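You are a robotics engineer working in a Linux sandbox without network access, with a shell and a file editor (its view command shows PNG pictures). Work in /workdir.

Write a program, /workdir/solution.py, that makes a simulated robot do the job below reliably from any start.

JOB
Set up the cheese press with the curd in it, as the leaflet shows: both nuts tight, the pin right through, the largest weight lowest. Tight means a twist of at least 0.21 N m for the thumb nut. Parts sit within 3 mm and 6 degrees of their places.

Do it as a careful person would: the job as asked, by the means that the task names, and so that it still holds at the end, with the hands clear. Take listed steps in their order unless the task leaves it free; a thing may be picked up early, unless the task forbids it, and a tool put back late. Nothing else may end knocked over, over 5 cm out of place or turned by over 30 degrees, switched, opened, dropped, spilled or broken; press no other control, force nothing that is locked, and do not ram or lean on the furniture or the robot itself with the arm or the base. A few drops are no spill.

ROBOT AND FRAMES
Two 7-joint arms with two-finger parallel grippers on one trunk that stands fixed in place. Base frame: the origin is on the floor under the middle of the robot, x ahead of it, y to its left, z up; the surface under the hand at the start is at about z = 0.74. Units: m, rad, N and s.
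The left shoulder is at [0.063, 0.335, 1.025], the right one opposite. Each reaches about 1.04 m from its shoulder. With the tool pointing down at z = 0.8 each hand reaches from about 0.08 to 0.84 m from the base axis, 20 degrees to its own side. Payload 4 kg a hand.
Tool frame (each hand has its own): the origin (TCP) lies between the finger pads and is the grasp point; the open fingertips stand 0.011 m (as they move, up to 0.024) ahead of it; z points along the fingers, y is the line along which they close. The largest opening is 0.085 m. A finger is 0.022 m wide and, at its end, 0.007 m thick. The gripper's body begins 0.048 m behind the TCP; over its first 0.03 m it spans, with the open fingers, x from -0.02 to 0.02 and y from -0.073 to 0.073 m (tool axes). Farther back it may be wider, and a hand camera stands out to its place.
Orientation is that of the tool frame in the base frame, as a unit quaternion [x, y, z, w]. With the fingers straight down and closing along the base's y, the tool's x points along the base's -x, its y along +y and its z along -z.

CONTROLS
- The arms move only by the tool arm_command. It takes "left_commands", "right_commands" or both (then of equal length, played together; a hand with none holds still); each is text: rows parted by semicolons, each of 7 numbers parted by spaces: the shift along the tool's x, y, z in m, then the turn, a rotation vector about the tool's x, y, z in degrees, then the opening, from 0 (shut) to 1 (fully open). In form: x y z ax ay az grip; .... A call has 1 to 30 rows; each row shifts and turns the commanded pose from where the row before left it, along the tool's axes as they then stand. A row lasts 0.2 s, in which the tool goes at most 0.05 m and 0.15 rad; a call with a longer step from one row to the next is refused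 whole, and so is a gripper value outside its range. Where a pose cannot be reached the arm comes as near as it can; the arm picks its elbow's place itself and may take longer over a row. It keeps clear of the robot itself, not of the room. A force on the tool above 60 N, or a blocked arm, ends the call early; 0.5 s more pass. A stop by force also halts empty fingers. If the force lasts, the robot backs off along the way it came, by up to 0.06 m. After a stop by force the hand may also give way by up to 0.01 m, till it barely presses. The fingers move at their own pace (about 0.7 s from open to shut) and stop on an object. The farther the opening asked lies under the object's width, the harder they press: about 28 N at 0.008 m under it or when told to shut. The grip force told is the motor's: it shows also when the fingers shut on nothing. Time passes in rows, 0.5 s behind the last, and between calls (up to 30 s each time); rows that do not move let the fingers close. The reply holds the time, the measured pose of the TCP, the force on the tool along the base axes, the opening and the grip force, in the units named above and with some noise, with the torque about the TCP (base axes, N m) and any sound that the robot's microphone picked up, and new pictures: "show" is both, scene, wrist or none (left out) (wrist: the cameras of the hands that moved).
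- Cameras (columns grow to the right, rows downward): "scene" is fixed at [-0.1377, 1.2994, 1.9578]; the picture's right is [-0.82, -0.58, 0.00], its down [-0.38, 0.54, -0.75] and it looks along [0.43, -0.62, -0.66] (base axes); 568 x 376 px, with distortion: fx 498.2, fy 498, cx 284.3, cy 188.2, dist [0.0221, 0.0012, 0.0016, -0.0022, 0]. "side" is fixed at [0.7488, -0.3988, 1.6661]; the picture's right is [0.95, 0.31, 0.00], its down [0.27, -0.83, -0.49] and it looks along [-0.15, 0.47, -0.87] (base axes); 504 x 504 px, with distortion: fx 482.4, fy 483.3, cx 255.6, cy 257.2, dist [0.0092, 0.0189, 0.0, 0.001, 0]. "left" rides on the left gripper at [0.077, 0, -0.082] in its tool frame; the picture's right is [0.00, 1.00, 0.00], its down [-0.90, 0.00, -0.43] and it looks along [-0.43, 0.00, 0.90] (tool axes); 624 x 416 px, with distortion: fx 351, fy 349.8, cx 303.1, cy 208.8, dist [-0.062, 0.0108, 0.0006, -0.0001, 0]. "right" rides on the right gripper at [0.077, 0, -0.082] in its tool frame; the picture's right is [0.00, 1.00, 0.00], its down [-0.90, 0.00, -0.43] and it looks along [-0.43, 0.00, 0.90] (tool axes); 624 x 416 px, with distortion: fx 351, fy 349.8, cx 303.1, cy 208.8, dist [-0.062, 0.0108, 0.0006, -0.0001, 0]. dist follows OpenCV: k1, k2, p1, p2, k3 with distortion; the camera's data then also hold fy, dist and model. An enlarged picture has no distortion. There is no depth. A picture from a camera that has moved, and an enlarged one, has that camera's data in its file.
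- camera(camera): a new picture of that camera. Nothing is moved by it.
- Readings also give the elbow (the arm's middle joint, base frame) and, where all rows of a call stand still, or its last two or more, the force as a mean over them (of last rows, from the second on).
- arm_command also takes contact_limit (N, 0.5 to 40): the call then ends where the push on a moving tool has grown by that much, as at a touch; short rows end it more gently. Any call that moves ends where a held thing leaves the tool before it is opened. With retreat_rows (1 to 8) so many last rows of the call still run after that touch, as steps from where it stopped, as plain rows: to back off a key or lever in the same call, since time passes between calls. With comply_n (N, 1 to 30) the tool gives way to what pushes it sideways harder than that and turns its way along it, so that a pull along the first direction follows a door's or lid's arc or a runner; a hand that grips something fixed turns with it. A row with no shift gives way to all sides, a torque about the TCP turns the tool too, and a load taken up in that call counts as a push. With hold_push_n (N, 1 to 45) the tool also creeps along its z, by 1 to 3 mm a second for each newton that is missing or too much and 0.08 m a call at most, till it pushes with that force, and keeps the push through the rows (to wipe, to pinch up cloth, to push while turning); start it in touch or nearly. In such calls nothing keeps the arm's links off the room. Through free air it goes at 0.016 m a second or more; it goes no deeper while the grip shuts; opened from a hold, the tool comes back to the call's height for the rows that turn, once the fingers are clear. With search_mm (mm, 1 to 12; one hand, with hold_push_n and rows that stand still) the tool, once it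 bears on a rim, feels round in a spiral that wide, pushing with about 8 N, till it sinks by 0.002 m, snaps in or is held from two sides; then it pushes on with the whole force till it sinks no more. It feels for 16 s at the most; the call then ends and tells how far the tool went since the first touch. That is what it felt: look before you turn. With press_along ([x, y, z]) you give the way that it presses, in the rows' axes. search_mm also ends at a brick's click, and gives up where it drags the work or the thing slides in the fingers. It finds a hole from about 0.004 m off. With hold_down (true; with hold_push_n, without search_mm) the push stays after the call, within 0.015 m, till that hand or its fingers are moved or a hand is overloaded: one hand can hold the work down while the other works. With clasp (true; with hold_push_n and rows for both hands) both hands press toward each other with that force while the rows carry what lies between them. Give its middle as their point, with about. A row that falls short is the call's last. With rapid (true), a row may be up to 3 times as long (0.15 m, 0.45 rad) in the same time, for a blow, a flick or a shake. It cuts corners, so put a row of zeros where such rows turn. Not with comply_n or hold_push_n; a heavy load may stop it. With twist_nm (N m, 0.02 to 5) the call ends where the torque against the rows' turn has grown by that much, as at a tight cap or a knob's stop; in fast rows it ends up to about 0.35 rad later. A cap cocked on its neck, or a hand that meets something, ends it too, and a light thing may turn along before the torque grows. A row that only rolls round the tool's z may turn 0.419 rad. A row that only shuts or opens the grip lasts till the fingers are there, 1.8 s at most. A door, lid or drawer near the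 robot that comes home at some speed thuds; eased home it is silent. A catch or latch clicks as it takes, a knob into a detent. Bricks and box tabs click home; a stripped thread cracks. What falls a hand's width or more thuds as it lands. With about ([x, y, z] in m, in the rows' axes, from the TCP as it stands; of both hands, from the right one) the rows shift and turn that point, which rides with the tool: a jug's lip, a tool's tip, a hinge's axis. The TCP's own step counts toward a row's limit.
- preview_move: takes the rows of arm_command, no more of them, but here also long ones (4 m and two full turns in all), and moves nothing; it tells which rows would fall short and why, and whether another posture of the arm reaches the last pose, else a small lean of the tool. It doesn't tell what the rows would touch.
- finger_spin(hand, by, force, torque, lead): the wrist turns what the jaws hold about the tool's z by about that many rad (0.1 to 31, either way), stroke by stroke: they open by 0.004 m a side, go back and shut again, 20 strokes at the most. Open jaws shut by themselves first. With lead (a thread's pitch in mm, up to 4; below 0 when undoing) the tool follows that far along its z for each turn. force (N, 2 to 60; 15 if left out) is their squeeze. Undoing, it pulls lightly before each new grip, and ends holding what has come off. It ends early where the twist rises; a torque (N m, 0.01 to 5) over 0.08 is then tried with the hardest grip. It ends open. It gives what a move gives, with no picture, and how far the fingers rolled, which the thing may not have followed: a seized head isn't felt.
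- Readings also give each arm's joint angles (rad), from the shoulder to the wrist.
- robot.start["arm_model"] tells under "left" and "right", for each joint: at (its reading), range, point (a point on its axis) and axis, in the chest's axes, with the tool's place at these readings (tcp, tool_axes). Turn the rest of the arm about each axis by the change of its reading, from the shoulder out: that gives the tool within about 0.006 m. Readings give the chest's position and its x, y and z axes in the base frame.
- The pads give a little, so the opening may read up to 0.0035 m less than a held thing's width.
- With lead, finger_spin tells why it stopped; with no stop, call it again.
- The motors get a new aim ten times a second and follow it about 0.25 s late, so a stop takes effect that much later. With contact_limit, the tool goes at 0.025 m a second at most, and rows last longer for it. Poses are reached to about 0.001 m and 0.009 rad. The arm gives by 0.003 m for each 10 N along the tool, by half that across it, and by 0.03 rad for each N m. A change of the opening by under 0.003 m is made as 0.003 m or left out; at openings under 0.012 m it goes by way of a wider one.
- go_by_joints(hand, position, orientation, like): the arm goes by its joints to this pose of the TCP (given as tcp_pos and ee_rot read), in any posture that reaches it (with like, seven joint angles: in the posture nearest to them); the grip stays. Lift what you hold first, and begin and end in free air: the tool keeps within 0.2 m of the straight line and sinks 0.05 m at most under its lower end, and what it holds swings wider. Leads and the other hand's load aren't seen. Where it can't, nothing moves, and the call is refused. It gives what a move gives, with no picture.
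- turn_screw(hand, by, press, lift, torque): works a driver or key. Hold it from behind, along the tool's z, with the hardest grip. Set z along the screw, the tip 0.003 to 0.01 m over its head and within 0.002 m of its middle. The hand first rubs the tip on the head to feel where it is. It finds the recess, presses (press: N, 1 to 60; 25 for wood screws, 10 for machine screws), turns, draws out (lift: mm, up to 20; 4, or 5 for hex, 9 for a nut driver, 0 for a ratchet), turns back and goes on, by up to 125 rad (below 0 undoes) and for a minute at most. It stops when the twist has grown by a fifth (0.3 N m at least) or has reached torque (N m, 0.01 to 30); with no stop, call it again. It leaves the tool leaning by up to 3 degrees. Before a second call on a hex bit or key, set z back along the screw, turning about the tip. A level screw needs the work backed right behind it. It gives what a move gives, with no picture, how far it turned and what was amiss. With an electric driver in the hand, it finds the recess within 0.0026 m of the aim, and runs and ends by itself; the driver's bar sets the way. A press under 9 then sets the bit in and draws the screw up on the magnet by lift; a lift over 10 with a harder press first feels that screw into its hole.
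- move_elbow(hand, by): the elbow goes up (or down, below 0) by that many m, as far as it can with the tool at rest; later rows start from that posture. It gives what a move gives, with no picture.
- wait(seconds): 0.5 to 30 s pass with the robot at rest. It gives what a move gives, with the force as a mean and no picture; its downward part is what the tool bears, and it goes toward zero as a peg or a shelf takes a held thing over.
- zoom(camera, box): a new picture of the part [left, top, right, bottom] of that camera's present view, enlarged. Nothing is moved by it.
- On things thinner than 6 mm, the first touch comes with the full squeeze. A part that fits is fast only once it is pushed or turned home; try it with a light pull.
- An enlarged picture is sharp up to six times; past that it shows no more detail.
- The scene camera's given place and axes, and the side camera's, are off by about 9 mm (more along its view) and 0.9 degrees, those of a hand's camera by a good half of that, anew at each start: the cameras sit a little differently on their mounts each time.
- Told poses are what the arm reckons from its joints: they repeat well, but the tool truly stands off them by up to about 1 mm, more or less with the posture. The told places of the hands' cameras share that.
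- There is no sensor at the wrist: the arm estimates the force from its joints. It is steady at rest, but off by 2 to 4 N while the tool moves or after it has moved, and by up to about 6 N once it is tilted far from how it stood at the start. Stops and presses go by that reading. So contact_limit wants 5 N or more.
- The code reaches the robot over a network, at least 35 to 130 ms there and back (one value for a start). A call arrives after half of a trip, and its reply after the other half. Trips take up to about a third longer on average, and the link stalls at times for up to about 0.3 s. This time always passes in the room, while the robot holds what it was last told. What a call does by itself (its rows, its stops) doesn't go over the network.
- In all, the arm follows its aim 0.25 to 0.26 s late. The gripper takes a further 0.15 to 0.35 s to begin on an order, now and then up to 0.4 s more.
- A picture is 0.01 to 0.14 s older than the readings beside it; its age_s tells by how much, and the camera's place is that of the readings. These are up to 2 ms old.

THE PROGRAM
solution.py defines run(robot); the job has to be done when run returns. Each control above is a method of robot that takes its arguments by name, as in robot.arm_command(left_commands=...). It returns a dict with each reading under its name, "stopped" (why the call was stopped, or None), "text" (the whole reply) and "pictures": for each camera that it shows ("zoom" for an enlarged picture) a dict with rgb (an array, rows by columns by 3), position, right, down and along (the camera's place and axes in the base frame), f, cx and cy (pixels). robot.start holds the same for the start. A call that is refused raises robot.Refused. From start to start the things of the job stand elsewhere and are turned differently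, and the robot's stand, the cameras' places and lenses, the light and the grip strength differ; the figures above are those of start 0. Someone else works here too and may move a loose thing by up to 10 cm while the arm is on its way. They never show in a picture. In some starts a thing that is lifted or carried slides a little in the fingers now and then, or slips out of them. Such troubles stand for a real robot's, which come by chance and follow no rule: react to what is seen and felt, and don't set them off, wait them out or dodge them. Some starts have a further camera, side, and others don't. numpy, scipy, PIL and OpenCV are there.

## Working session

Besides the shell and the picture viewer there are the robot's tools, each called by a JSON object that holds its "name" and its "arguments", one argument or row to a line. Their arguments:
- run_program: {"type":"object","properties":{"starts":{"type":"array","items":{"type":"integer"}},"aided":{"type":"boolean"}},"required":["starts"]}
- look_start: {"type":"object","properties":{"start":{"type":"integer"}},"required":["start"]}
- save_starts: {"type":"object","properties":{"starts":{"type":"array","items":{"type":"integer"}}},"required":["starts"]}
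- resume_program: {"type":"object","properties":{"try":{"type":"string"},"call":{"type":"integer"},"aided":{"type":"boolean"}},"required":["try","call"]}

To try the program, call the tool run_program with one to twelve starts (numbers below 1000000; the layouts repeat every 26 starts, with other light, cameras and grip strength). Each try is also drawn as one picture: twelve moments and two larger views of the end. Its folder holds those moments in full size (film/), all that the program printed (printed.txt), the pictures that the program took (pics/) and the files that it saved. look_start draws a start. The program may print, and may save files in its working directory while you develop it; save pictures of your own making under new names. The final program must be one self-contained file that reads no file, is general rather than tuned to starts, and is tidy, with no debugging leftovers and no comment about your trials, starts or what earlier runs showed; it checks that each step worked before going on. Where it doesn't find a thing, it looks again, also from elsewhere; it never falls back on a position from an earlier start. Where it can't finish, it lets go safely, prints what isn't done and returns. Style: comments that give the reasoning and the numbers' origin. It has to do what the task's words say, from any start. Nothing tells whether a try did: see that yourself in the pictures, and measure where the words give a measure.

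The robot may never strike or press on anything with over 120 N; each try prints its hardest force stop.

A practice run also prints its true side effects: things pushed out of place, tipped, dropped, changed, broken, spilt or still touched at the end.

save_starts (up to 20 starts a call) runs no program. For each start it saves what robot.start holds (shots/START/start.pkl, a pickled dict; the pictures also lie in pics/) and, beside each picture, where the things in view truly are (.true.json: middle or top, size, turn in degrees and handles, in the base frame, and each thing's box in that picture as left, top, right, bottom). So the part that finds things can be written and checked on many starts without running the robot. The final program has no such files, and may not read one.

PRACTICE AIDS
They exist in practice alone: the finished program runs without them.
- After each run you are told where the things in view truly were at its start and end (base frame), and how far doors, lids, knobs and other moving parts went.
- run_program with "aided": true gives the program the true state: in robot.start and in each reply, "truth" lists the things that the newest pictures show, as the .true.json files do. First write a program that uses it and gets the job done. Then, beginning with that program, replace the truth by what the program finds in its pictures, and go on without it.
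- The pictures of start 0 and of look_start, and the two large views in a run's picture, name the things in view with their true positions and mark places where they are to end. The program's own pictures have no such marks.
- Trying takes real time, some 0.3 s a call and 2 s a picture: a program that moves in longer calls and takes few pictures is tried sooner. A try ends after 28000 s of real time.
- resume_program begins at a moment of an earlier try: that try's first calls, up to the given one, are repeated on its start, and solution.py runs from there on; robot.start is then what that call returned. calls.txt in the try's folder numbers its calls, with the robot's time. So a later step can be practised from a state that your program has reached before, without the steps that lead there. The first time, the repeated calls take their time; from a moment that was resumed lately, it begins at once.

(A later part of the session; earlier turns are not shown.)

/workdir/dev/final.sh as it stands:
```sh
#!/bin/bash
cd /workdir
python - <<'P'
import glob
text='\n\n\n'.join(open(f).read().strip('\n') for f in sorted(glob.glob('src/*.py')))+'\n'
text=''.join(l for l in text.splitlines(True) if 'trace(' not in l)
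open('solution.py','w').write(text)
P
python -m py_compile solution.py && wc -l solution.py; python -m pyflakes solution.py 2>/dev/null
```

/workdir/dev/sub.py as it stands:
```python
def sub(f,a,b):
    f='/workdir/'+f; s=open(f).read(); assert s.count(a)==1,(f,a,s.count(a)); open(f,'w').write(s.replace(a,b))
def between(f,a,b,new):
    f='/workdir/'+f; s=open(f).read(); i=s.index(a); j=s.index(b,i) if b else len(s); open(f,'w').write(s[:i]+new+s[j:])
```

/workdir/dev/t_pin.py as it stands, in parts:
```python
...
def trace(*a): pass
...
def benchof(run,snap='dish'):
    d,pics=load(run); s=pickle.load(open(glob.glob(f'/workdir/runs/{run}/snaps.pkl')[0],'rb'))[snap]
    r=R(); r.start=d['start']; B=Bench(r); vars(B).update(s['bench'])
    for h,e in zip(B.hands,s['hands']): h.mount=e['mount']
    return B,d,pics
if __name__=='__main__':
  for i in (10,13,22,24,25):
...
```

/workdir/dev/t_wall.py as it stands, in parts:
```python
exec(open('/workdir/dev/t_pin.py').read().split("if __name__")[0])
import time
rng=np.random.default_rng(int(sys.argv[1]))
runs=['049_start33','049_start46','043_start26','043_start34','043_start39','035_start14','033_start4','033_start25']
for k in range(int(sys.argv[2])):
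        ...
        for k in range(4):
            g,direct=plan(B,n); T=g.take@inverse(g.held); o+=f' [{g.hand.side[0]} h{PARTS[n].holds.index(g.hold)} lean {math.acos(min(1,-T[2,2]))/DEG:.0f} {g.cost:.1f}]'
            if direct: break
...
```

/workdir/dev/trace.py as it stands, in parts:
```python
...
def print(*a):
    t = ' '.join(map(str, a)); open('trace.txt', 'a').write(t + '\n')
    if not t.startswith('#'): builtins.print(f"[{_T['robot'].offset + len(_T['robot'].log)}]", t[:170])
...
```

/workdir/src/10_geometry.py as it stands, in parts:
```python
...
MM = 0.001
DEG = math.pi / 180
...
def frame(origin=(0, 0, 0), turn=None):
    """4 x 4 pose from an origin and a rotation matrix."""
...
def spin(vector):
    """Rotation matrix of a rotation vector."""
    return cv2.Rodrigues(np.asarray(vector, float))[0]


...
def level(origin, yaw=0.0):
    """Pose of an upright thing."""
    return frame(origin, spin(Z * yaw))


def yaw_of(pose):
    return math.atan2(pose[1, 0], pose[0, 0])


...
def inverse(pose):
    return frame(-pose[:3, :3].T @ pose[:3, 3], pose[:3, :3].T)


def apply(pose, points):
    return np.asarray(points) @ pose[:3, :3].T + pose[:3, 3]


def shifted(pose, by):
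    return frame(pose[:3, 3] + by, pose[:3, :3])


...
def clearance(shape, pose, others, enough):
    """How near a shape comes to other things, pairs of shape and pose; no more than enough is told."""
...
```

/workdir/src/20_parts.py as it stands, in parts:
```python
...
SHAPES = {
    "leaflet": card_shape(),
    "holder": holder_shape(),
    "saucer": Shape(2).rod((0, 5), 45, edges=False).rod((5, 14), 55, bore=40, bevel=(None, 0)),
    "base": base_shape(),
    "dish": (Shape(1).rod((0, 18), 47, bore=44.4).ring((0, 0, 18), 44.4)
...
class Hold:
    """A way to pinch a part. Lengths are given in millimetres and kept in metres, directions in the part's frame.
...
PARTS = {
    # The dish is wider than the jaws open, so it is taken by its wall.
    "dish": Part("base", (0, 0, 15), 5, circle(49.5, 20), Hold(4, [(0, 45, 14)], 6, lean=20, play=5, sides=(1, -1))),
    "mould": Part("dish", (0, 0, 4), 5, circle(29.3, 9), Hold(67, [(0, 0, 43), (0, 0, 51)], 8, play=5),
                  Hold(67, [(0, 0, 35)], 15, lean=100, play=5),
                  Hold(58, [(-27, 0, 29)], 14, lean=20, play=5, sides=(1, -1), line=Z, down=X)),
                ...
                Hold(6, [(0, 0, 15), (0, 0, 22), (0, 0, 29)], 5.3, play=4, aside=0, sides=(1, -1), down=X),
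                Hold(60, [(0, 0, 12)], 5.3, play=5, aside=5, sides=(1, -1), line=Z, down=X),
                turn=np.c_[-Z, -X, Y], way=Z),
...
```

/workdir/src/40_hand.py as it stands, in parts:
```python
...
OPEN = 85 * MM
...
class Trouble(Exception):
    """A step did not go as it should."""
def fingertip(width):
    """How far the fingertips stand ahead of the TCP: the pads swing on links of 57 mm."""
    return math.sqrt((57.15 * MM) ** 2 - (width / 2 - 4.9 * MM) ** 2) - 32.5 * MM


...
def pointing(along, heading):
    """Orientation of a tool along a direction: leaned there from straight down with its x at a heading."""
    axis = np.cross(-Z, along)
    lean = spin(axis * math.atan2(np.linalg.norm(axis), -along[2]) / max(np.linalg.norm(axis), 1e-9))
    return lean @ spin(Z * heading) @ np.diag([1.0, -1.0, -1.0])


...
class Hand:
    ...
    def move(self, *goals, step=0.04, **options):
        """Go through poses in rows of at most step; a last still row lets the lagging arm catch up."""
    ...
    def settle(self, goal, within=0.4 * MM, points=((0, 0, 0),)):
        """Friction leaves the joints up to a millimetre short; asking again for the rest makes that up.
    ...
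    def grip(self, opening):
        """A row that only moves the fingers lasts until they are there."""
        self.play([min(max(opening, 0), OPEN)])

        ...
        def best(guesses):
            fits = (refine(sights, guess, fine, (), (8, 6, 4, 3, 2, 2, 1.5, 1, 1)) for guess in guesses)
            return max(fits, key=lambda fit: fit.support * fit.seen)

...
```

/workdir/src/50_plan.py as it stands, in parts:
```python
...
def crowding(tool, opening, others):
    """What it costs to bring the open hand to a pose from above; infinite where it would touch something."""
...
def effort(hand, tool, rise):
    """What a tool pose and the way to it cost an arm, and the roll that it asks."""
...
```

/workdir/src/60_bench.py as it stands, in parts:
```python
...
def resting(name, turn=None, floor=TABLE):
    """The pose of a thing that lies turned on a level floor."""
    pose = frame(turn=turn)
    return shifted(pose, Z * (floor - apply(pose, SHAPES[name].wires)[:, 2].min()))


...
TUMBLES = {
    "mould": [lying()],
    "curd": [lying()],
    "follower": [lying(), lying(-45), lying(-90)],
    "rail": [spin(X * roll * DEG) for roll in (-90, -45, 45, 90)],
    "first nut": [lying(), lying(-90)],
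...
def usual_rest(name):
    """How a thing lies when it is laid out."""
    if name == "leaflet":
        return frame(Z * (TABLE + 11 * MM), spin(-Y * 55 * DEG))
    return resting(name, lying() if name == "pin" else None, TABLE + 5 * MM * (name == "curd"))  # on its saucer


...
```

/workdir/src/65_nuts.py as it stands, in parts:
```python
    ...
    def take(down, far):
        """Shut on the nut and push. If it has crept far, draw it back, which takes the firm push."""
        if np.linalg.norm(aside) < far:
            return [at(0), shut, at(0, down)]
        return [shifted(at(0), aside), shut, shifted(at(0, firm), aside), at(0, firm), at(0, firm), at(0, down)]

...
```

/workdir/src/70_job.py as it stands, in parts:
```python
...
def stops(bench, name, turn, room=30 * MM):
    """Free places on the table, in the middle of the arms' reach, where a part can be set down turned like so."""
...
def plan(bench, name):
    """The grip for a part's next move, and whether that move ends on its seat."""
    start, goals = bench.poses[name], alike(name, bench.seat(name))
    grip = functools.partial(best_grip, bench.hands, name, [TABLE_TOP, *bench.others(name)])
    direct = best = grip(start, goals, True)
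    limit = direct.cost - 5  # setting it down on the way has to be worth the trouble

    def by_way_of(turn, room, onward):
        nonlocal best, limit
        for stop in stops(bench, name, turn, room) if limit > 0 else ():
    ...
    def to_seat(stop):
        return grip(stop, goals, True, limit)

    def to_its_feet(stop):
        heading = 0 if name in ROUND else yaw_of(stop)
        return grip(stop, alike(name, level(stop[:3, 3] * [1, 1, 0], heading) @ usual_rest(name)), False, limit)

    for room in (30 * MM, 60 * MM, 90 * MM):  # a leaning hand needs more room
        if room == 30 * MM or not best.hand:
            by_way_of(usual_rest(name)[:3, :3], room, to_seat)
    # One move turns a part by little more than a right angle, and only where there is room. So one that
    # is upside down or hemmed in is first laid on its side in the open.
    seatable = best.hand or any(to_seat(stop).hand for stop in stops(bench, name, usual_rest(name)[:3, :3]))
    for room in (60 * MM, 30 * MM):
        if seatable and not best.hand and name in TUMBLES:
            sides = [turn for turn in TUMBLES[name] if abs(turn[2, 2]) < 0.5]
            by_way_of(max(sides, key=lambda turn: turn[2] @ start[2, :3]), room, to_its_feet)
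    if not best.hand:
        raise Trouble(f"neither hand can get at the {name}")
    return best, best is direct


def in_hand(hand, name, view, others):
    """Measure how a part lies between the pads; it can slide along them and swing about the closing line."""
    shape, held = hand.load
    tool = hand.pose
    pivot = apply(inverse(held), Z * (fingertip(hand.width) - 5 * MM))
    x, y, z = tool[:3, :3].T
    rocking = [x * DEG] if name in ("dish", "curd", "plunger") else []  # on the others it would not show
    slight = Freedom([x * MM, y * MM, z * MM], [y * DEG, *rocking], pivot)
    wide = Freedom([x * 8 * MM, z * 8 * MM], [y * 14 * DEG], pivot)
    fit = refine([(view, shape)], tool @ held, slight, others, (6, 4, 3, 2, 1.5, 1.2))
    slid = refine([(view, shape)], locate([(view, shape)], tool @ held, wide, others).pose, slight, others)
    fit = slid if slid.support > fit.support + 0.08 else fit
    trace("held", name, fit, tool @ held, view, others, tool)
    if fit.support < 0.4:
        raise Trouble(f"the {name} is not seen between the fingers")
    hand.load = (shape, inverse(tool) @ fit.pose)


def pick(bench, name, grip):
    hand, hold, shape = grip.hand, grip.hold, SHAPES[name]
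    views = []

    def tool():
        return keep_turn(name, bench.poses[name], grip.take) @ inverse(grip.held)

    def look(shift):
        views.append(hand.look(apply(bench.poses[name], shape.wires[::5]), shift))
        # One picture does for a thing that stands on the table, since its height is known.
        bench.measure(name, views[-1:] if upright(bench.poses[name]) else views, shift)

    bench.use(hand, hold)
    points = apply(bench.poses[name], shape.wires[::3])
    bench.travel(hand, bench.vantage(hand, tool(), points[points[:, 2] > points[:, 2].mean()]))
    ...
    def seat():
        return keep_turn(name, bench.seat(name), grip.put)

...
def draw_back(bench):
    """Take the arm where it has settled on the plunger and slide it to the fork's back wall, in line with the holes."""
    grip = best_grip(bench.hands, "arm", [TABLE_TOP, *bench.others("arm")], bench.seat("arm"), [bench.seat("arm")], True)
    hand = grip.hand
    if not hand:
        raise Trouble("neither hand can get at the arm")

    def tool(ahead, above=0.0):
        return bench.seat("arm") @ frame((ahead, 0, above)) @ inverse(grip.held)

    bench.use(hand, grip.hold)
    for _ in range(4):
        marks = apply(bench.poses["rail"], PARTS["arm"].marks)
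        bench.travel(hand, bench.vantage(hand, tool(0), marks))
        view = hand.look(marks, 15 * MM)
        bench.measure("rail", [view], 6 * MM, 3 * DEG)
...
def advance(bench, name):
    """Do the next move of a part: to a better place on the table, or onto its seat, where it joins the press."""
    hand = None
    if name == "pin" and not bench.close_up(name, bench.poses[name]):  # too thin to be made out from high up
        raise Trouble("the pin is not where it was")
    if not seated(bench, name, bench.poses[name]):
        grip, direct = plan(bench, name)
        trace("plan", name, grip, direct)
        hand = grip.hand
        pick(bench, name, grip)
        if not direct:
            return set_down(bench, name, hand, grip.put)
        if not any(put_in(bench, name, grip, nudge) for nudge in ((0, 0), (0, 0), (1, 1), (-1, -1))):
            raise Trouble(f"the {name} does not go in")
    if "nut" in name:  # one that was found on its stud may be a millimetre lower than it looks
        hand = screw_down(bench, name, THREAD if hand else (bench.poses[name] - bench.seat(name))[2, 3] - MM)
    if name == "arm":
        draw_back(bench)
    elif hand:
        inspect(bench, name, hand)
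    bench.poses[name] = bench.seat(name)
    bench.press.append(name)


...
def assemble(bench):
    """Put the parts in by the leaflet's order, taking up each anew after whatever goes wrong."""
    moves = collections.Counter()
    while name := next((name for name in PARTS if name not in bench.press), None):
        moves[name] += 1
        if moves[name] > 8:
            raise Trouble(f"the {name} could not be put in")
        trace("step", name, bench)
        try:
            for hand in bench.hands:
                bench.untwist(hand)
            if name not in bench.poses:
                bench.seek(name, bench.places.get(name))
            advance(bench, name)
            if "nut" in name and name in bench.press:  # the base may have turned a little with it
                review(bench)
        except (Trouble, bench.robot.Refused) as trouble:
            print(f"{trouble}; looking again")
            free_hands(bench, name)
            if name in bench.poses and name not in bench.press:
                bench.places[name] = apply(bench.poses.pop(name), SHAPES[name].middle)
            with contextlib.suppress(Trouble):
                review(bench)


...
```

View /workdir/dev/v.png

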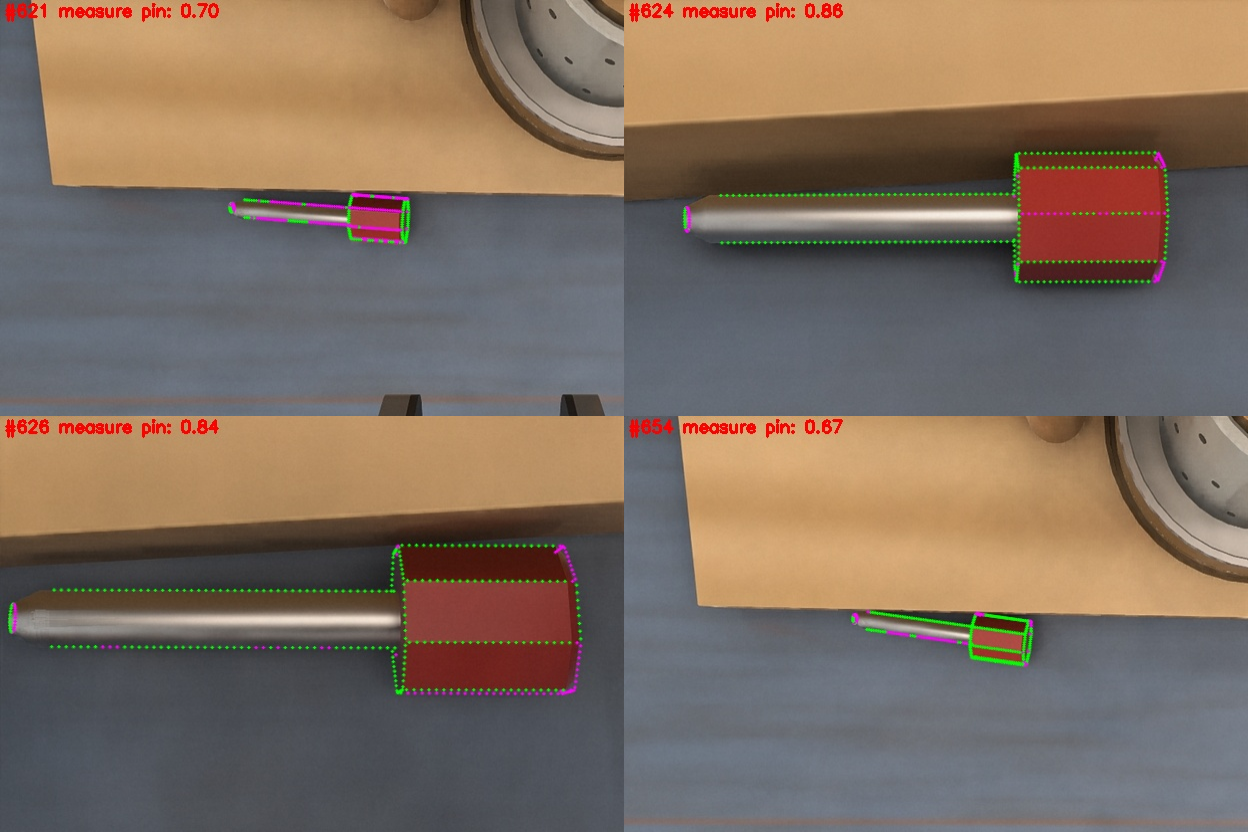

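```bash
cd /workdir && cp -r src /tmp/src_bak6 && python - <<'P'
exec(open('dev/sub.py').read())
sub('src/20_parts.py','Hold(60, [(0, 0, 12)], 5.3, play=5, aside=5,','Hold(60, [(0, 0, 12)], 5.3, lean=30, play=5, aside=5,')
sub('src/70_job.py','''    """The grip for a part's next move, and whether that move ends on its seat."""''','''    """The grip for a part's next move, if there is one, and whether that move ends on its seat."""''')
sub('src/70_job.py','''    # One move turns a part by little more than a right angle, and only where there is room. So one that
    # is upside down or hemmed in is first laid on its side in the open.
    seatable = best.hand or any(to_seat(stop).hand for stop in stops(bench, name, usual_rest(name)[:3, :3]))
    for room in (60 * MM, 30 * MM):
        if seatable and not best.hand and name in TUMBLES:
''','''    if not (best.hand or any(to_seat(stop).hand for stop in stops(bench, name, usual_rest(name)[:3, :3]))):
        raise Trouble(f"neither hand can get at the place for the {name}")
    # One move turns a part by little more than a right angle, and only where there is room. So one that
    # is upside down or hemmed in is first laid on its side in the open.
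    for room in (60 * MM, 30 * MM):
        if not best.hand and name in TUMBLES:
''')
sub('src/70_job.py','''    if not best.hand:
        raise Trouble(f"neither hand can get at the {name}")
    return best, best is direct
''','''    return best, best is direct


def rake(bench, name):
    """Draw a part out from where the jaws cannot get round it, with the shut fingers pressed on its top."""
    shape, pose, others = SHAPES[name], bench.poses[name], bench.others(name)
    points = apply(pose, shape.wires)
    height = points[:, 2].max()
    top = np.array([*points[points[:, 2] > height - 2 * MM, :2].mean(0), height + fingertip(0)])
    headings = np.arange(24) * 15 * DEG
    way = max((spin(Z * heading) @ X * 0.05 for heading in headings),
              key=lambda way: sum(clearance(shape, shifted(pose, share * way), others, 0.05) for share in (0.2, 0.5, 1)))
    options = []
    # A part may roll under the fingers, so they stand as far back on it as the room allows.
    for share, heading in itertools.product((-0.08, 0, 0.08, 0.16), headings):
        tool = frame(top + share * way, pointing(-Z, heading))
        crowded = max(crowding(shifted(tool, part * way), 0, others) for part in (0, 0.5, 1))
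        options += [(crowded + 20 * share + effort(hand, tool, way)[0], hand, tool) for hand in bench.hands]
    cost, hand, tool = min(options, key=lambda option: option[0])
    if cost == math.inf or clearance(shape, shifted(pose, 8 * MM * Z), others, 0.05) >= 0.05:
        raise Trouble(f"neither hand can get at the {name}")
    print(f"the {name} is hemmed in; drawing it out")
    bench.use(hand)
    hand.grip(0)
    bench.travel(hand, shifted(tool, 25 * MM * Z))
    hand.move(shifted(tool, 4 * MM * Z), step=4 * MM, contact_limit=7)
    hand.settle(shifted(tool, 4 * MM * Z))
    pressed = shifted(tool, -2 * MM * Z)  # the arm gives 3 mm for 10 N
    trace("at", name, hand, tool)
    hand.move(pressed, shifted(pressed, way), step=3 * MM)
    trace("raked", name, hand, shifted(tool, way))
    hand.move(shifted(hand.pose, 45 * MM * Z), step=0.015)
    hand.grip(OPEN)
    bench.places[name] = apply(bench.poses.pop(name), shape.middle) + way
''')
sub('src/70_job.py','''        trace("plan", name, grip, direct)
        hand = grip.hand
        pick''','''        hand = grip.hand
        if not hand:
            return rake(bench, name)
        trace("plan", name, grip, direct)
        pick''')
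sub('src/70_job.py','moves[name] > 8','moves[name] > 10')
P
dev/b; cat > dev/t_rake.py <<'P'
exec(open('/workdir/dev/t_pin.py').read().split("if __name__")[0])
import time
rng=np.random.default_rng(int(sys.argv[1]))
runs=['049_start33','049_start46','043_start26','043_start34','043_start39','035_start14','033_start4','033_start25']
class Stop(Exception): pass
for k in range(int(sys.argv[2])):
    run=rng.choice(runs); n=rng.choice(sys.argv[3].split(',')); B,d,pics=benchof(run,n); W=B.poses; b=W['base']; W.pop(n,None)
    turns=[usual_rest(n)[:3,:3],*TUMBLES.get(n,[])[:1 if n!='pin' else 0]]; ti=rng.integers(len(turns)); turn=turns[ti]
    near=np.sign((inverse(b)[:3,:3]@-X)[1]); sh=SHAPES[n]
    for _ in range(50):
        yaw=rng.choice([0,math.pi])+rng.normal(0,.08)
        P=level((rng.uniform(-.15,.19),0,0),yaw)@resting(n,turn,0); P=shifted(P,-Y*(apply(P,sh.wires)[:,1]*near).min()*near+near*Y*rng.uniform(.0602,.062)); P=b@P
        if clearance(sh,P,B.others(),.001)>=0: break
    W[n]=P; o=f'{run} {n} way {ti} x {apply(inverse(b),P[:3,3])[0]*1000:.0f} at {P[:2,3].round(2)}'; t0=time.time()
    def use(*a): pass
    def travel(hand,goal): raise Stop(hand,goal)
    B.use=use; B.travel=travel
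    for h in B.hands: h.grip=use
    try:
        for k in range(4):
            g,direct=plan(B,n)
            if not g.hand:
                try: rake(B,n)
                except Stop as s:
                    h,T=s.args; o+=f' [rake {h.side} {(apply(inverse(b),T[:3,3])*1000).round()} yaw {yaw_of(inverse(b)@T)/DEG:.0f}]'
                    W[n]=shifted(W[n],b[:3,1]*near*0.025); continue
            T=g.take@inverse(g.held); o+=f' [{g.hand.side[0]} h{PARTS[n].holds.index(g.hold)} lean {math.acos(min(1,-T[2,2]))/DEG:.0f} {g.cost:.1f}]'
            if direct: break
            W[n]=g.put
    except Trouble as e: o+=' FAIL '+str(e)
    print(o,'%.0fs'%(time.time()-t0),flush=True)
P
cat dev/geo.py | head; nproc; (timeout 500 python dev/t_rake.py 1 12 pin > /tmp/r1.txt 2>&1 &  timeout 500 python dev/t_rake.py 2 12 "plunger,first nut,second nut,follower" > /tmp/r2.txt 2>&1; wait); cat /tmp/r1.txt /tmp/r2.txt
```

```text
2073 solution.py
import sys; sys.path.insert(0,'/workdir/dev')
from ld import *
exec(open('/workdir/dev/src.py').read())
from tr import truth
np.set_printoptions(precision=2,suppress=True,linewidth=200)
NOM=frame([0.0768,0,-0.0809],spin(-25.535*DEG*Y)@np.array([[0,-1,0],[1,0,0],[0,0,1.]]))
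def told(p):
    R=np.c_[p['right'],p['down'],p['along']]; u,_,vt=np.linalg.svd(R); R=u@vt@NOM[:3,:3].T
    return frame(p['read'][p['hand']+'_tcp_pos'],Rotation.from_quat(p['read'][p['hand']+'_ee_rot']).as_matrix())
def mount(q): return NOM@frame(np.array(q[:3])*MM,spin(np.array(q[3:])*DEG))
2
the pin is hemmed in; drawing it out
043_start34 pin way 0 x -101 at [0.68 0.24] [rake left [-92. -78.  64.] yaw -58] [l h0 lean 0 1.2] 73s
the pin is hemmed in; drawing it out
049_start46 pin way 0 x 131 at [ 0.68 -0.04] [rake right [122. -77.  64.] yaw 10] [l h0 lean 8 1.1] 64s
the pin is hemmed in; drawing it out
035_start14 pin way 0 x 106 at [0.56 0.04] [rake right [115. -73.  64.] yaw -86] [l h0 lean 0 1.5] 75s
the pin is hemmed in; drawing it out
033_start4 pin way 0 x -47 at [0.59 0.18] [rake left [-57. -77.  64.] yaw -50] [l h0 lean 0 1.0] 88s
the pin is hemmed in; drawing it out
033_start25 pin way 0 x -81 at [0.56 0.18] [rake left [-90. -76.  64.] yaw -48] [l h0 lean 0 1.1] 89s
the pin is hemmed in; drawing it out
049_start33 pin way 0 x 15 at [0.64 0.04] [rake right [24. 78. 64.] yaw 90] [l h0 lean 15 1.3] [r h0 lean 23 3.6] 95s
033_start4 first nut way 0 x -119 at [0.58 0.25] [l h0 lean 23 3.8] 1s
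the second nut is hemmed in; drawing it out
the second nut is hemmed in; drawing it out
033_start4 second nut way 1 x -57 at [0.58 0.18] [rake left [-44. -73.  77.] yaw -65] [rake left [ -43. -100.   77.] yaw 145] [r h0 lean 52 14.5] 28s
043_start26 second nut way 0 x 78 at [0.7  0.08] [l h0 lean 23 3.6] 1s
the second nut is hemmed in; drawing it out
the second nut is hemmed in; drawing it out
049_start46 second nut way 1 x -17 at [0.66 0.11] [rake left [-29. -72.  77.] yaw -80] [rake left [ -30. -100.   77.] yaw 145] [l h0 lean 52 13.9] 27s
the first nut is hemmed in; drawing it out
043_start26 first nut way 1 x 114 at [0.71 0.05] [rake left [104. -70.  77.] yaw 66] [l h1 lean 38 14.9] [l h0 lean 0 0.2] 13s
033_start25 follower way 0 x 81 at [0.55 0.02] [l h0 lean 0 0.0] 0s
the second nut is hemmed in; drawing it out
049_start46 second nut way 1 x 52 at [0.67 0.04] [rake left [ 58. -73.  77.] yaw -65] [r h0 lean 45 15.4] 13s
043_start34 plunger way 0 x 132 at [0.67 0.01] [l h0 lean 15 1.1] 0s
the plunger is hemmed in; drawing it out
the plunger is hemmed in; drawing it out
the plunger is hemmed in; drawing it out
033_start25 plunger way 1 x -76 at [0.55 0.18] [rake left [-131.  -72.   75.] yaw 116] [rake left [-127.  -99.   75.] yaw 116] [rake left [-131. -118.   75.] yaw 116] [r h1 lean 1 2.3] 81s
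043_start26 second nut way 0 x 155 at [0.73 0.01] [l h0 lean 23 4.4] 0s
035_start14 first nut way 0 x 110 at [0.56 0.03] [l h0 lean 0 2.0] 1s
033_start25 first nut way 0 x 55 at [0.56 0.04] [l h0 lean 0 2.8] 1s
```

{"name": "resume_program", "arguments": {
  "try": "049_start33",
  "call": 603
}}

```text
start 33: the program ran to its end; ended at 1675 s after 159 calls; force stops 0; side effects: none; picture: runs/051_start33/film.png
truly, at the start (base frame, m): cheese press base middle [0.708, 0.038, 0.812], turned 90.0 degrees; whey dish middle [0.612, 0.281, 0.749], turned -69.0 degrees; cheese mould middle [0.495, 0.436, 0.769], turned -126.0 degrees; round of curd middle [0.766, 0.281, 0.766], turned -92.0 degrees; wooden follower middle [0.855, 0.411, 0.754], turned 27.0 degrees; head rail middle [0.466, 0.04, 0.772], turned 82.0 degrees; press plunger middle [0.584, 0.057, 0.771], turned -98.0 degrees; press arm middle [0.53, 0.047, 0.769], turned -90.0 degrees; pivot pin middle [0.635, -0.217, 0.747], turned 98.0 degrees; large iron weight middle [0.638, -0.395, 0.746], turned -129.0 degrees; middle iron weight middle [0.595, -0.115, 0.746], turned -3.0 degrees; small iron weight middle [0.469, -0.131, 0.746], turned -8.0 degrees; thumb nut middle [0.474, 0.224, 0.747], turned 100.0 degrees; thumb nut middle [0.404, -0.209, 0.747], turned -33.0 degrees; pin holder middle [0.702, -0.21, 0.753], turned -90.0 degrees; curd saucer middle [0.766, 0.281, 0.747], turned -92.0 degrees
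truly, at the end (base frame, m): cheese press base middle [0.709, 0.039, 0.812], turned 89.0 degrees; whey dish middle [0.708, 0.018, 0.764], turned -87.0 degrees; cheese mould middle [0.709, 0.018, 0.788], turned -172.0 degrees; wooden follower middle [0.709, 0.018, 0.82], turned -34.0 degrees; head rail middle [0.709, -0.008, 0.887], turned 89.0 degrees; press plunger middle [0.71, 0.019, 0.864], turned -100.0 degrees; press arm middle [0.71, 0.039, 0.924], turned 89.0 degrees; pivot pin middle [0.712, -0.098, 0.909], turned 89.0 degrees; large iron weight middle [0.713, 0.168, 0.91], turned -84.0 degrees; middle iron weight middle [0.714, 0.17, 0.923], turned 25.0 degrees; small iron weight middle [0.714, 0.169, 0.935], turned 20.0 degrees; thumb nut middle [0.709, 0.083, 0.876], turned 72.0 degrees; thumb nut middle [0.707, -0.045, 0.876], turned -88.0 degrees
[621] the pin is hemmed in; drawing it out
[762] DONE
```

```bash
cd /workdir; grep -v "survey" runs/051_start33/trace.txt | cut -c1-200 | head -90
```

```text
#615 measure pin: 0.72 1054 [2.0 -0.4 -0.7] [-1.6 0.0 -6.2] z 8.1 tilt 89.4
#615 measure pin: 0.72 1054 [2.0 -0.4 -0.7] [-1.6 0.0 -6.2] z 8.1 tilt 89.4
#615 measure pin: 0.72 1054 [2.0 -0.4 -0.7] [-1.6 0.0 -6.2] z 8.1 tilt 89.4
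#618 joints : left [0.1 0.7 -0.6 1.9 1.4 0.6 -1.8] [-0.4 0.1 -0.6 -0.0 1.4 0.3 -1.2] 0.8
#621 measure pin: 0.71 1053 [-0.0 -0.3 -0.6] [0.3 0.0 -0.1] z 7.4 tilt 89.1
#621 measure pin: 0.71 1053 [-0.0 -0.3 -0.6] [0.3 0.0 -0.1] z 7.4 tilt 89.1
#621 measure pin: 0.71 1053 [-0.0 -0.3 -0.6] [0.3 0.0 -0.1] z 7.4 tilt 89.1
the pin is hemmed in; drawing it out
#624 at pin: t 1358 off [0.2 -0.4 3.8] [-0.1 -0.0 -0.1] F [1.0 -0.2 0.6] w 0.0 sq 36 
#625 raked pin: t 1363 off [0.7 0.5 -2.2] [-0.1 -0.1 -0.1] F [1.5 0.1 -1.0] w 0.0 sq 35 
#636 joints : left [0.2 0.7 -0.6 2.0 1.4 0.6 -1.8] [-0.4 0.1 -0.6 -0.0 1.4 0.3 -1.3] 0.9
#639 measure pin: 0.71 1052 [-1.7 -0.2 1.6] [1.6 0.3 3.0] z 7.3 tilt 88.9
#639 measure pin: 0.71 1052 [-1.7 -0.2 1.6] [1.6 0.3 3.0] z 7.3 tilt 88.9
#639 measure pin: 0.71 1052 [-1.7 -0.2 1.6] [1.6 0.3 3.0] z 7.3 tilt 88.9
#642 joints : left [0.1 0.7 -0.6 2.0 1.4 0.6 -1.8] [-0.4 0.1 -0.6 -0.0 1.4 0.3 -1.2] 0.9
#645 measure pin: 0.69 1054 [-0.0 0.2 -1.0] [-0.2 0.2 -0.2] z 6.4 tilt 89.1
#645 measure pin: 0.69 1054 [-0.0 0.2 -1.0] [-0.2 0.2 -0.2] z 6.4 tilt 89.1
#645 measure pin: 0.69 1054 [-0.0 0.2 -1.0] [-0.2 0.2 -0.2] z 6.4 tilt 89.1
#645 plan pin: right relay cost 4.1 lean 8 take [694.4 65.5 -135.7] put [534.3 37.5 -138.6]
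#650 measure pin: 0.87 332 [0.2 -0.2 1.1] [-0.9 0.1 -0.3] z 7.6 tilt 90.0
#652 measure pin: 0.88 662 [0.0 0.0 -0.0] [0.1 -0.0 0.1] z 7.6 tilt 89.9
#653 at pin: t 1486 off [0.5 -0.2 -0.4] [-0.1 0.0 0.0] F [0.2 -2.7 0.8] w 70.3 sq 0 
#654 shut pin: t 1488 off [0.5 -0.1 -0.0] [-0.1 0.0 0.0] F [0.2 -2.7 0.8] w 59.9 sq 44 
#657 held pin: 0.91 295 [-0.4 -0.0 0.5] [0.0 -0.1 0.0] z 32.3 tilt 90.1
#668 measure pin: 0.71 1049 [-0.1 0.3 0.0] [1.9 -0.0 0.7] z 7.1 tilt 88.1
#668 measure pin: 0.71 1049 [-0.1 0.3 0.0] [1.9 -0.0 0.7] z 7.1 tilt 88.1
#668 measure pin: 0.71 1049 [-0.1 0.3 0.0] [1.9 -0.0 0.7] z 7.1 tilt 88.1
#668 plan pin: right direct cost 4.3 lean 23 take [619.7 70.2 134.1] put [633.0 51.5 23.7]
#672 measure pin: 0.82 356 [-0.1 -0.1 0.1] [-0.8 -0.0 -0.4] z 7.4 tilt 88.9
#674 measure pin: 0.80 660 [0.1 0.3 1.5] [1.3 0.0 -0.1] z 8.6 tilt 87.6
#675 at pin: t 1543 off [0.2 -0.1 -0.4] [-0.3 0.3 -0.0] F [-1.2 -3.1 1.4] w 26.6 sq 0 
#676 shut pin: t 1544 off [0.2 -0.1 -0.2] [-0.3 0.3 -0.0] F [-1.0 -3.1 1.6] w 14.8 sq 44 
#679 held pin: 0.72 144 [-0.4 0.1 0.5] [0.0 -0.4 -0.0] z 205.7 tilt 89.7
#679 measure rail: 0.82 408 [-0.2 0.6 0.0] [0.0 0.0 -0.0] z 115.0 tilt 0.0
#679 measure arm: 0.66 277 [1.0 0.7 0.0] [0.0 0.0 -0.1] z 156.0 tilt 0.0
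#679 text arm: gap 0.7
#681 held pin: 0.93 143 [0.1 -0.0 -0.1] [0.0 -0.2 -0.0] z 167.2 tilt 90.0
#682 over pin: t 1555 off [-0.2 0.1 -0.2] [0.2 0.0 -0.0] F [0.8 -2.7 1.3] w 14.8 sq 44 
#683 measure base: 0.88 328 [-0.9 -0.2 0.0] [0.0 0.0 -0.2] z 0.0 tilt 0.0
#685 measure base: 0.81 342 [-0.7 -0.5 0.0] [0.0 0.0 -0.1] z 0.0 tilt 0.0
#685 text pin: back 45.8 gave [ 0.6 -0.2  0. ] [ 2.  -1.3  2.5]
#687 measure base: 0.64 372 [-1.2 0.2 0.0] [0.0 0.0 -0.2] z 0.0 tilt 0.0
#687 text pin: back 39.0 gave [0.4 0.2 0. ] [ 1.7 -1.   2.8]
#689 measure base: 0.60 384 [-0.8 -0.8 0.0] [0.0 0.0 -0.3] z 0.0 tilt 0.0
#689 text pin: back 31.3 gave [ 0.3 -0.3  0. ] [ 0.  -3.5  0.9]
#691 measure base: 0.60 396 [-1.2 0.0 0.0] [0.0 0.0 -0.1] z 0.0 tilt 0.0
#691 text pin: back 24.6 gave [ 0.3 -0.   0. ] [-0.5 -2.2  2. ]
#693 measure base: 0.66 407 [-0.4 -0.6 0.0] [0.0 0.0 -0.3] z 0.0 tilt 0.0
#693 text pin: back 17.7 gave [ 0.7 -0.4  0. ] [ 0.7 -1.   1.6]
#694 in pin: t 1567 off [0.1 0.2 -0.5] [0.2 -0.2 0.1] F [0.3 -3.1 2.2] w 14.8 sq 44  0.1
#695 held pin: 0.94 92 [-0.0 -0.1 -0.3] [0.0 -2.7 -0.0] z 167.2 tilt 87.5
#695 true pin: t 1567 off [0.0 0.3 -1.3] [0.2 2.5 0.1] F [0.3 -3.1 2.2] w 14.8 sq 44 
#698 measure rail: 0.92 141 [-0.9 0.8 0.0] [0.0 0.0 -0.2] z 115.0 tilt 0.0
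#698 measure pin: 0.65 192 [-1.1 1.5 -1.7] [-0.0 -1.2 -1.2] z 166.5 tilt 91.2
#698 text pin: off seat [ 0.5 -0.1 -1.5]
#698 plan large weight: right direct cost 5.2 lean 30 take [424.0 7.6 -9.0] put [685.5 50.7 -8.4]
#701 measure large weight: 0.84 466 [0.4 0.6 0.0] [0.0 0.0 0.0] z 0.0 tilt 0.0
#703 measure large weight: 0.88 417 [-0.2 0.0 0.0] [0.0 0.0 0.0] z 0.0 tilt 0.0
#704 at large weight: t 1580 off [-0.5 0.7 0.0] [-0.1 -0.0 0.2] F [0.1 -2.4 1.0] w 70.3 sq 0 
#705 shut large weight: t 1581 off [-0.4 0.2 0.4] [-0.2 -0.0 -0.1] F [0.3 -2.3 1.3] w 54.0 sq 44 
#708 held large weight: 0.91 320 [0.3 0.0 -0.6] [0.0 -0.2 -0.0] z 229.6 tilt 0.3
#708 measure arm: 0.82 299 [1.0 -0.1 0.0] [0.0 0.0 -0.8] z 156.0 tilt 0.0
#710 held large weight: 0.95 320 [0.1 -0.0 -0.1] [0.0 0.1 -0.0] z 225.7 tilt 0.2
#715 over large weight: t 1597 off [-0.4 0.1 0.5] [0.4 -0.3 0.1] F [0.6 -2.0 -2.2] w 54.0 sq 44 
#716 in large weight: t 1601 off [-0.1 -0.3 0.3] [-0.4 0.0 0.0] F [1.4 -2.3 -1.3] w 54.0 sq 44  0.3
#717 held large weight: 0.96 295 [-0.0 -0.0 -0.0] [-0.0 -0.1 0.0] z 167.3 tilt 0.4
#717 true large weight: t 1601 off [-0.1 -0.3 -0.7] [-0.4 0.1 0.0] F [1.4 -2.3 -1.3] w 54.0 sq 44 
#720 measure arm: 0.82 152 [-0.5 1.4 0.0] [0.0 0.0 0.1] z 156.0 tilt 0.0
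#720 measure large weight: 0.66 390 [-1.3 -0.1 0.0] [0.0 0.0 0.0] z 168.0 tilt 0.0
#720 text large weight: off seat [-1.5  0.6  0. ]
#720 plan middle weight: left direct cost 0.3 lean 8 take [656.5 55.4 5.6] put [672.1 74.5 3.0]
#724 measure middle weight: 0.72 410 [1.1 -0.3 0.0] [0.0 0.0 0.0] z 0.0 tilt 0.0
#726 measure middle weight: 0.73 367 [-0.1 0.3 0.0] [0.0 0.0 0.0] z 0.0 tilt 0.0
#727 at middle weight: t 1621 off [-0.0 -0.1 -0.4] [0.3 0.2 0.3] F [0.5 0.1 -0.3] w 61.1 sq 0 
#728 shut middle weight: t 1622 off [-0.0 -0.2 -0.1] [0.3 0.1 0.3] F [0.4 -0.1 -0.1] w 44.0 sq 44 
#731 held middle weight: 0.87 331 [0.4 0.0 -1.4] [0.0 -0.2 -0.0] z 271.3 tilt 0.4
#731 measure arm: 0.65 110 [0.6 0.8 0.0] [0.0 0.0 0.2] z 156.0 tilt 0.0
#733 held middle weight: 0.89 331 [0.0 0.0 -0.0] [0.0 0.0 -0.0] z 225.9 tilt 0.1
#734 over middle weight: t 1633 off [0.1 0.2 -0.3] [0.2 -0.4 -0.2] F [-1.3 0.2 -2.4] w 44.0 sq 44 
#735 in middle weight: t 1636 off [0.4 0.5 -0.1] [-0.1 0.1 0.4] F [0.1 -0.2 -1.7] w 44.0 sq 44  -0.1
#736 held middle weight: 0.79 235 [-0.1 0.0 0.1] [0.0 -0.3 -0.0] z 178.8 tilt 0.4
#736 true middle weight: t 1636 off [0.3 0.5 -1.2] [-0.0 0.4 0.4] F [0.1 -0.2 -1.7] w 44.0 sq 44 
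#739 measure arm: 0.83 119 [-1.0 -0.2 0.0] [0.0 0.0 -0.8] z 156.0 tilt 0.0
#739 measure middle weight: 0.74 355 [0.6 0.1 0.0] [0.0 0.0 0.0] z 180.0 tilt 0.0
#739 text middle weight: off seat [0.3 0.2 0. ]
#739 plan small weight: left direct cost 0.3 lean 8 take [576.6 41.9 -3.7] put [676.5 76.5 2.8]
#742 measure small weight: 0.92 359 [0.5 0.5 0.0] [0.0 0.0 0.0] z 0.0 tilt 0.0
#744 measure small weight: 0.97 321 [-0.4 -0.0 0.0] [0.0 0.0 0.0] z 0.0 tilt 0.0
#745 at small weight: t 1649 off [0.0 -0.4 -0.2] [0.0 0.0 -0.0] F [0.1 0.2 0.3] w 53.3 sq 0 
#746 shut small weight: t 1650 off [-0.1 -0.4 -0.2] [0.0 0.0 -0.0] F [0.2 0.1 0.1] w 34.8 sq 39 
```

View /workdir/runs/051_start33/film.png

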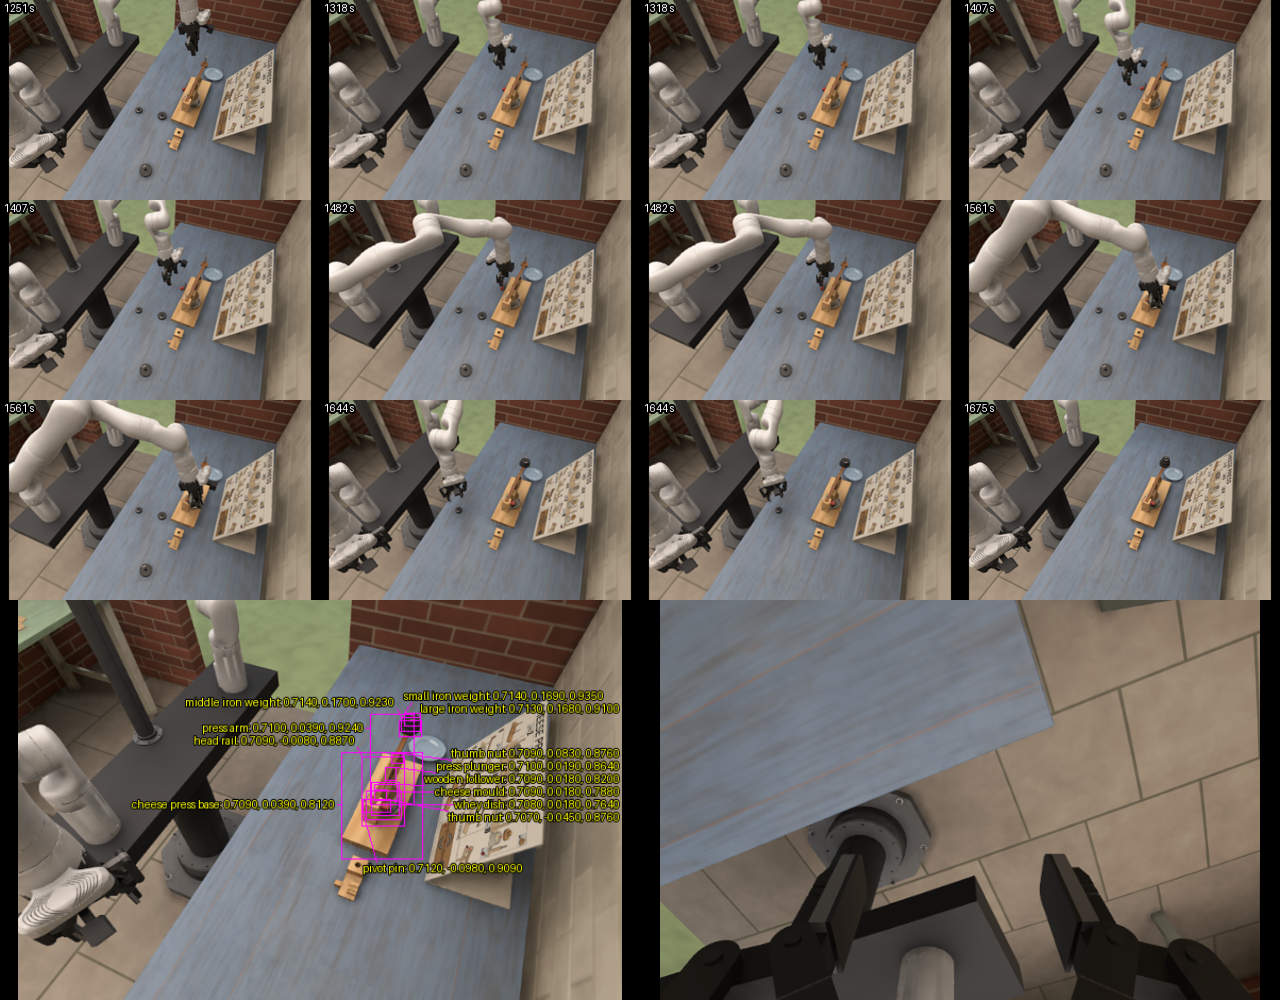

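```bash
cd /workdir
dev/final.sh; cp solution.py /tmp/final_v1.py; grep -n -i "trace\|debug\|trial\|start [0-9]\|open(\|pickle" solution.py; awk 'length>130' solution.py | wc -l
```

```text
1954 solution.py
0
```

{"name": "run_program", "arguments": {
  "starts": [128,125,110]
}}

```text
start 128: the program ran to its end; ended at 1227 s after 480 calls; force stops 0; side effects: none; picture: runs/052_start128/film.png
truly, at the start (base frame, m): cheese press base middle [0.734, 0.009, 0.812], turned 101.0 degrees; whey dish middle [0.55, 0.351, 0.749], turned 79.0 degrees; cheese mould middle [0.865, 0.419, 0.769], turned -90.0 degrees; round of curd middle [0.764, 0.256, 0.766], turned -87.0 degrees; wooden follower middle [0.756, 0.386, 0.754], turned -70.0 degrees; head rail middle [0.527, 0.042, 0.772], turned -89.0 degrees; press plunger middle [0.463, -0.29, 0.771], turned 19.0 degrees; press arm middle [0.602, 0.0, 0.769], turned -92.0 degrees; pivot pin middle [0.654, -0.238, 0.747], turned 49.0 degrees; large iron weight middle [0.61, -0.371, 0.746], turned -127.0 degrees; middle iron weight middle [0.51, -0.207, 0.746], turned 79.0 degrees; small iron weight middle [0.532, -0.358, 0.746], turned 115.0 degrees; thumb nut middle [0.477, 0.187, 0.747], turned 72.0 degrees; thumb nut middle [0.493, -0.129, 0.747], turned 117.0 degrees; curd saucer middle [0.764, 0.256, 0.747], turned -87.0 degrees
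truly, at the end (base frame, m): cheese press base middle [0.734, 0.009, 0.812], turned 101.0 degrees; whey dish middle [0.738, -0.011, 0.764], turned 41.0 degrees; cheese mould middle [0.738, -0.011, 0.788], turned -124.0 degrees; round of curd middle [0.738, -0.012, 0.785], turned -106.0 degrees; wooden follower middle [0.738, -0.01, 0.82], turned -105.0 degrees; head rail middle [0.528, 0.045, 0.772], turned -89.0 degrees; press plunger middle [0.463, -0.29, 0.771], turned 19.0 degrees; press arm middle [0.602, 0.0, 0.769], turned -92.0 degrees; pivot pin middle [0.654, -0.238, 0.747], turned 49.0 degrees; large iron weight middle [0.61, -0.371, 0.746], turned -127.0 degrees; middle iron weight middle [0.51, -0.207, 0.746], turned 79.0 degrees; small iron weight middle [0.532, -0.358, 0.746], turned 115.0 degrees; thumb nut middle [0.477, 0.187, 0.747], turned 72.0 degrees; thumb nut middle [0.493, -0.129, 0.747], turned 117.0 degrees
the left hand did not get through: it fell short; looking again
the left hand did not get through: it fell short; looking again
the left hand did not get through: it fell short; looking again
the left hand did not get through: it fell short; looking again
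the left hand did not get through: it fell short; looking again
the left hand did not get through: it fell short; looking again
the left hand did not get through: it fell short; looking again
the left hand did not get through: it fell short; looking again
the left hand did not get through: it fell short; looking again
the left hand did not get through: it fell short; looking again
the rail could not be put in; not done: rail, first nut, second nut, plunger, arm, pin, large weight, middle weight, small weight

start 125: the program ran to its end; ended at 959 s after 430 calls; force stops 0; side effects: none; picture: runs/052_start125/film.png
truly, at the start (base frame, m): cheese press base middle [0.721, 0.107, 0.812], turned -98.0 degrees; whey dish middle [0.601, 0.407, 0.749], turned 69.0 degrees; cheese mould middle [0.596, 0.526, 0.769], turned -165.0 degrees; round of curd middle [0.743, 0.359, 0.766], turned -100.0 degrees; wooden follower middle [0.732, 0.487, 0.754], turned -90.0 degrees; head rail middle [0.52, 0.195, 0.772], turned 85.0 degrees; press plunger middle [0.657, -0.106, 0.771], turned 33.0 degrees; press arm middle [0.594, 0.106, 0.769], turned -86.0 degrees; pivot pin middle [0.658, -0.17, 0.747], turned -11.0 degrees; large iron weight middle [0.721, -0.388, 0.746], turned 105.0 degrees; middle iron weight middle [0.597, -0.148, 0.746], turned -13.0 degrees; small iron weight middle [0.579, -0.216, 0.746], turned 55.0 degrees; thumb nut middle [0.492, 0.352, 0.747], turned -14.0 degrees; thumb nut middle [0.472, -0.022, 0.747], turned 51.0 degrees; pin holder middle [0.752, -0.16, 0.753], turned -90.0 degrees; curd saucer middle [0.743, 0.359, 0.747], turned -100.0 degrees
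truly, at the end (base frame, m): cheese press base middle [0.721, 0.107, 0.812], turned -98.0 degrees; whey dish middle [0.725, 0.127, 0.764], turned 48.0 degrees; cheese mould middle [0.726, 0.128, 0.788], turned -180.0 degrees; round of curd middle [0.522, -0.086, 0.761], turned 162.0 degrees; wooden follower middle [0.732, 0.487, 0.754], turned -90.0 degrees; head rail middle [0.52, 0.195, 0.772], turned 85.0 degrees; press plunger middle [0.657, -0.106, 0.771], turned 33.0 degrees; press arm middle [0.591, 0.105, 0.769], turned -87.0 degrees; pivot pin middle [0.658, -0.17, 0.747], turned -11.0 degrees; large iron weight middle [0.721, -0.388, 0.746], turned 105.0 degrees; middle iron weight middle [0.597, -0.148, 0.746], turned -13.0 degrees; small iron weight middle [0.579, -0.216, 0.746], turned 55.0 degrees; thumb nut middle [0.492, 0.352, 0.747], turned -14.0 degrees; thumb nut middle [0.472, -0.022, 0.747], turned 51.0 degrees
the curd did not come free: stopped in row 1 (left hand): the held thing left the tool; the commanded pose is now the measured one; looking again
the curd stands 3 mm off its seat; looking again
the curd is not seen between the fingers; looking again
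neither hand can get at the curd; looking again
the left hand did not get through: stopped in row 8 (left hand): the held thing left the tool; the commanded pose is now the measured one; looking again
the curd did not come free: stopped in row 2 (left hand): the held thing left the tool; the commanded pose is now the measured one; looking again
the curd is hemmed in; drawing it out
the curd did not come free: stopped in row 1 (left hand): the held thing left the tool; the commanded pose is now the measured one; looking again
the curd could not be put in; not done: curd, follower, rail, first nut, second nut, plunger, arm, pin, large weight, middle weight, small weight

start 110: the program ran to its end; ended at 1383 s after 683 calls; force stops 0; side effects: none; picture: runs/052_start110/film.png
truly, at the start (base frame, m): cheese press base middle [0.68, 0.096, 0.812], turned -92.0 degrees; whey dish middle [0.601, 0.351, 0.749], turned -71.0 degrees; cheese mould middle [0.482, 0.472, 0.769], turned -177.0 degrees; round of curd middle [0.769, 0.362, 0.766], turned -121.0 degrees; wooden follower middle [0.656, 0.57, 0.754], turned -108.0 degrees; head rail middle [0.505, 0.188, 0.772], turned -90.0 degrees; press plunger middle [0.825, 0.231, 0.771], turned 100.0 degrees; press arm middle [0.576, 0.1, 0.769], turned -92.0 degrees; pivot pin middle [0.687, -0.193, 0.747], turned -135.0 degrees; large iron weight middle [0.571, -0.296, 0.746], turned -63.0 degrees; middle iron weight middle [0.558, -0.104, 0.746], turned -82.0 degrees; small iron weight middle [0.525, -0.196, 0.746], turned 20.0 degrees; thumb nut middle [0.454, 0.198, 0.747], turned 157.0 degrees; thumb nut middle [0.46, -0.012, 0.747], turned -122.0 degrees; pin holder middle [0.752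, -0.16, 0.753], turned -90.0 degrees; curd saucer middle [0.769, 0.362, 0.747], turned -121.0 degrees
truly, at the end (base frame, m): cheese press base middle [0.687, 0.1, 0.812], turned -95.0 degrees; whey dish middle [0.688, 0.12, 0.764], turned -92.0 degrees; cheese mould middle [0.688, 0.12, 0.788], turned 148.0 degrees; round of curd middle [0.689, 0.118, 0.785], turned -157.0 degrees; wooden follower middle [0.689, 0.12, 0.82], turned -157.0 degrees; head rail middle [0.692, 0.146, 0.887], turned -95.0 degrees; press plunger middle [0.69, 0.119, 0.864], turned 81.0 degrees; press arm middle [0.687, 0.099, 0.924], turned -95.0 degrees; pivot pin middle [0.695, 0.236, 0.909], turned -96.0 degrees; large iron weight middle [0.675, -0.03, 0.91], turned -38.0 degrees; middle iron weight middle [0.676, -0.031, 0.923], turned -87.0 degrees; small iron weight middle [0.676, -0.031, 0.935], turned 25.0 degrees; thumb nut middle [0.695, 0.183, 0.876], turned 134.0 degrees; thumb nut middle [0.683, 0.056, 0.876], turned -131.0 degrees
the first nut stuck short of its seat
the left hand lost what it held; looking again
the pin stands 6 mm off its seat; looking again
the pin stands 4 mm off its seat; looking again
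the pin stuck short of its seat
the rail is not where it was; looking again
the cheese press is set up
```

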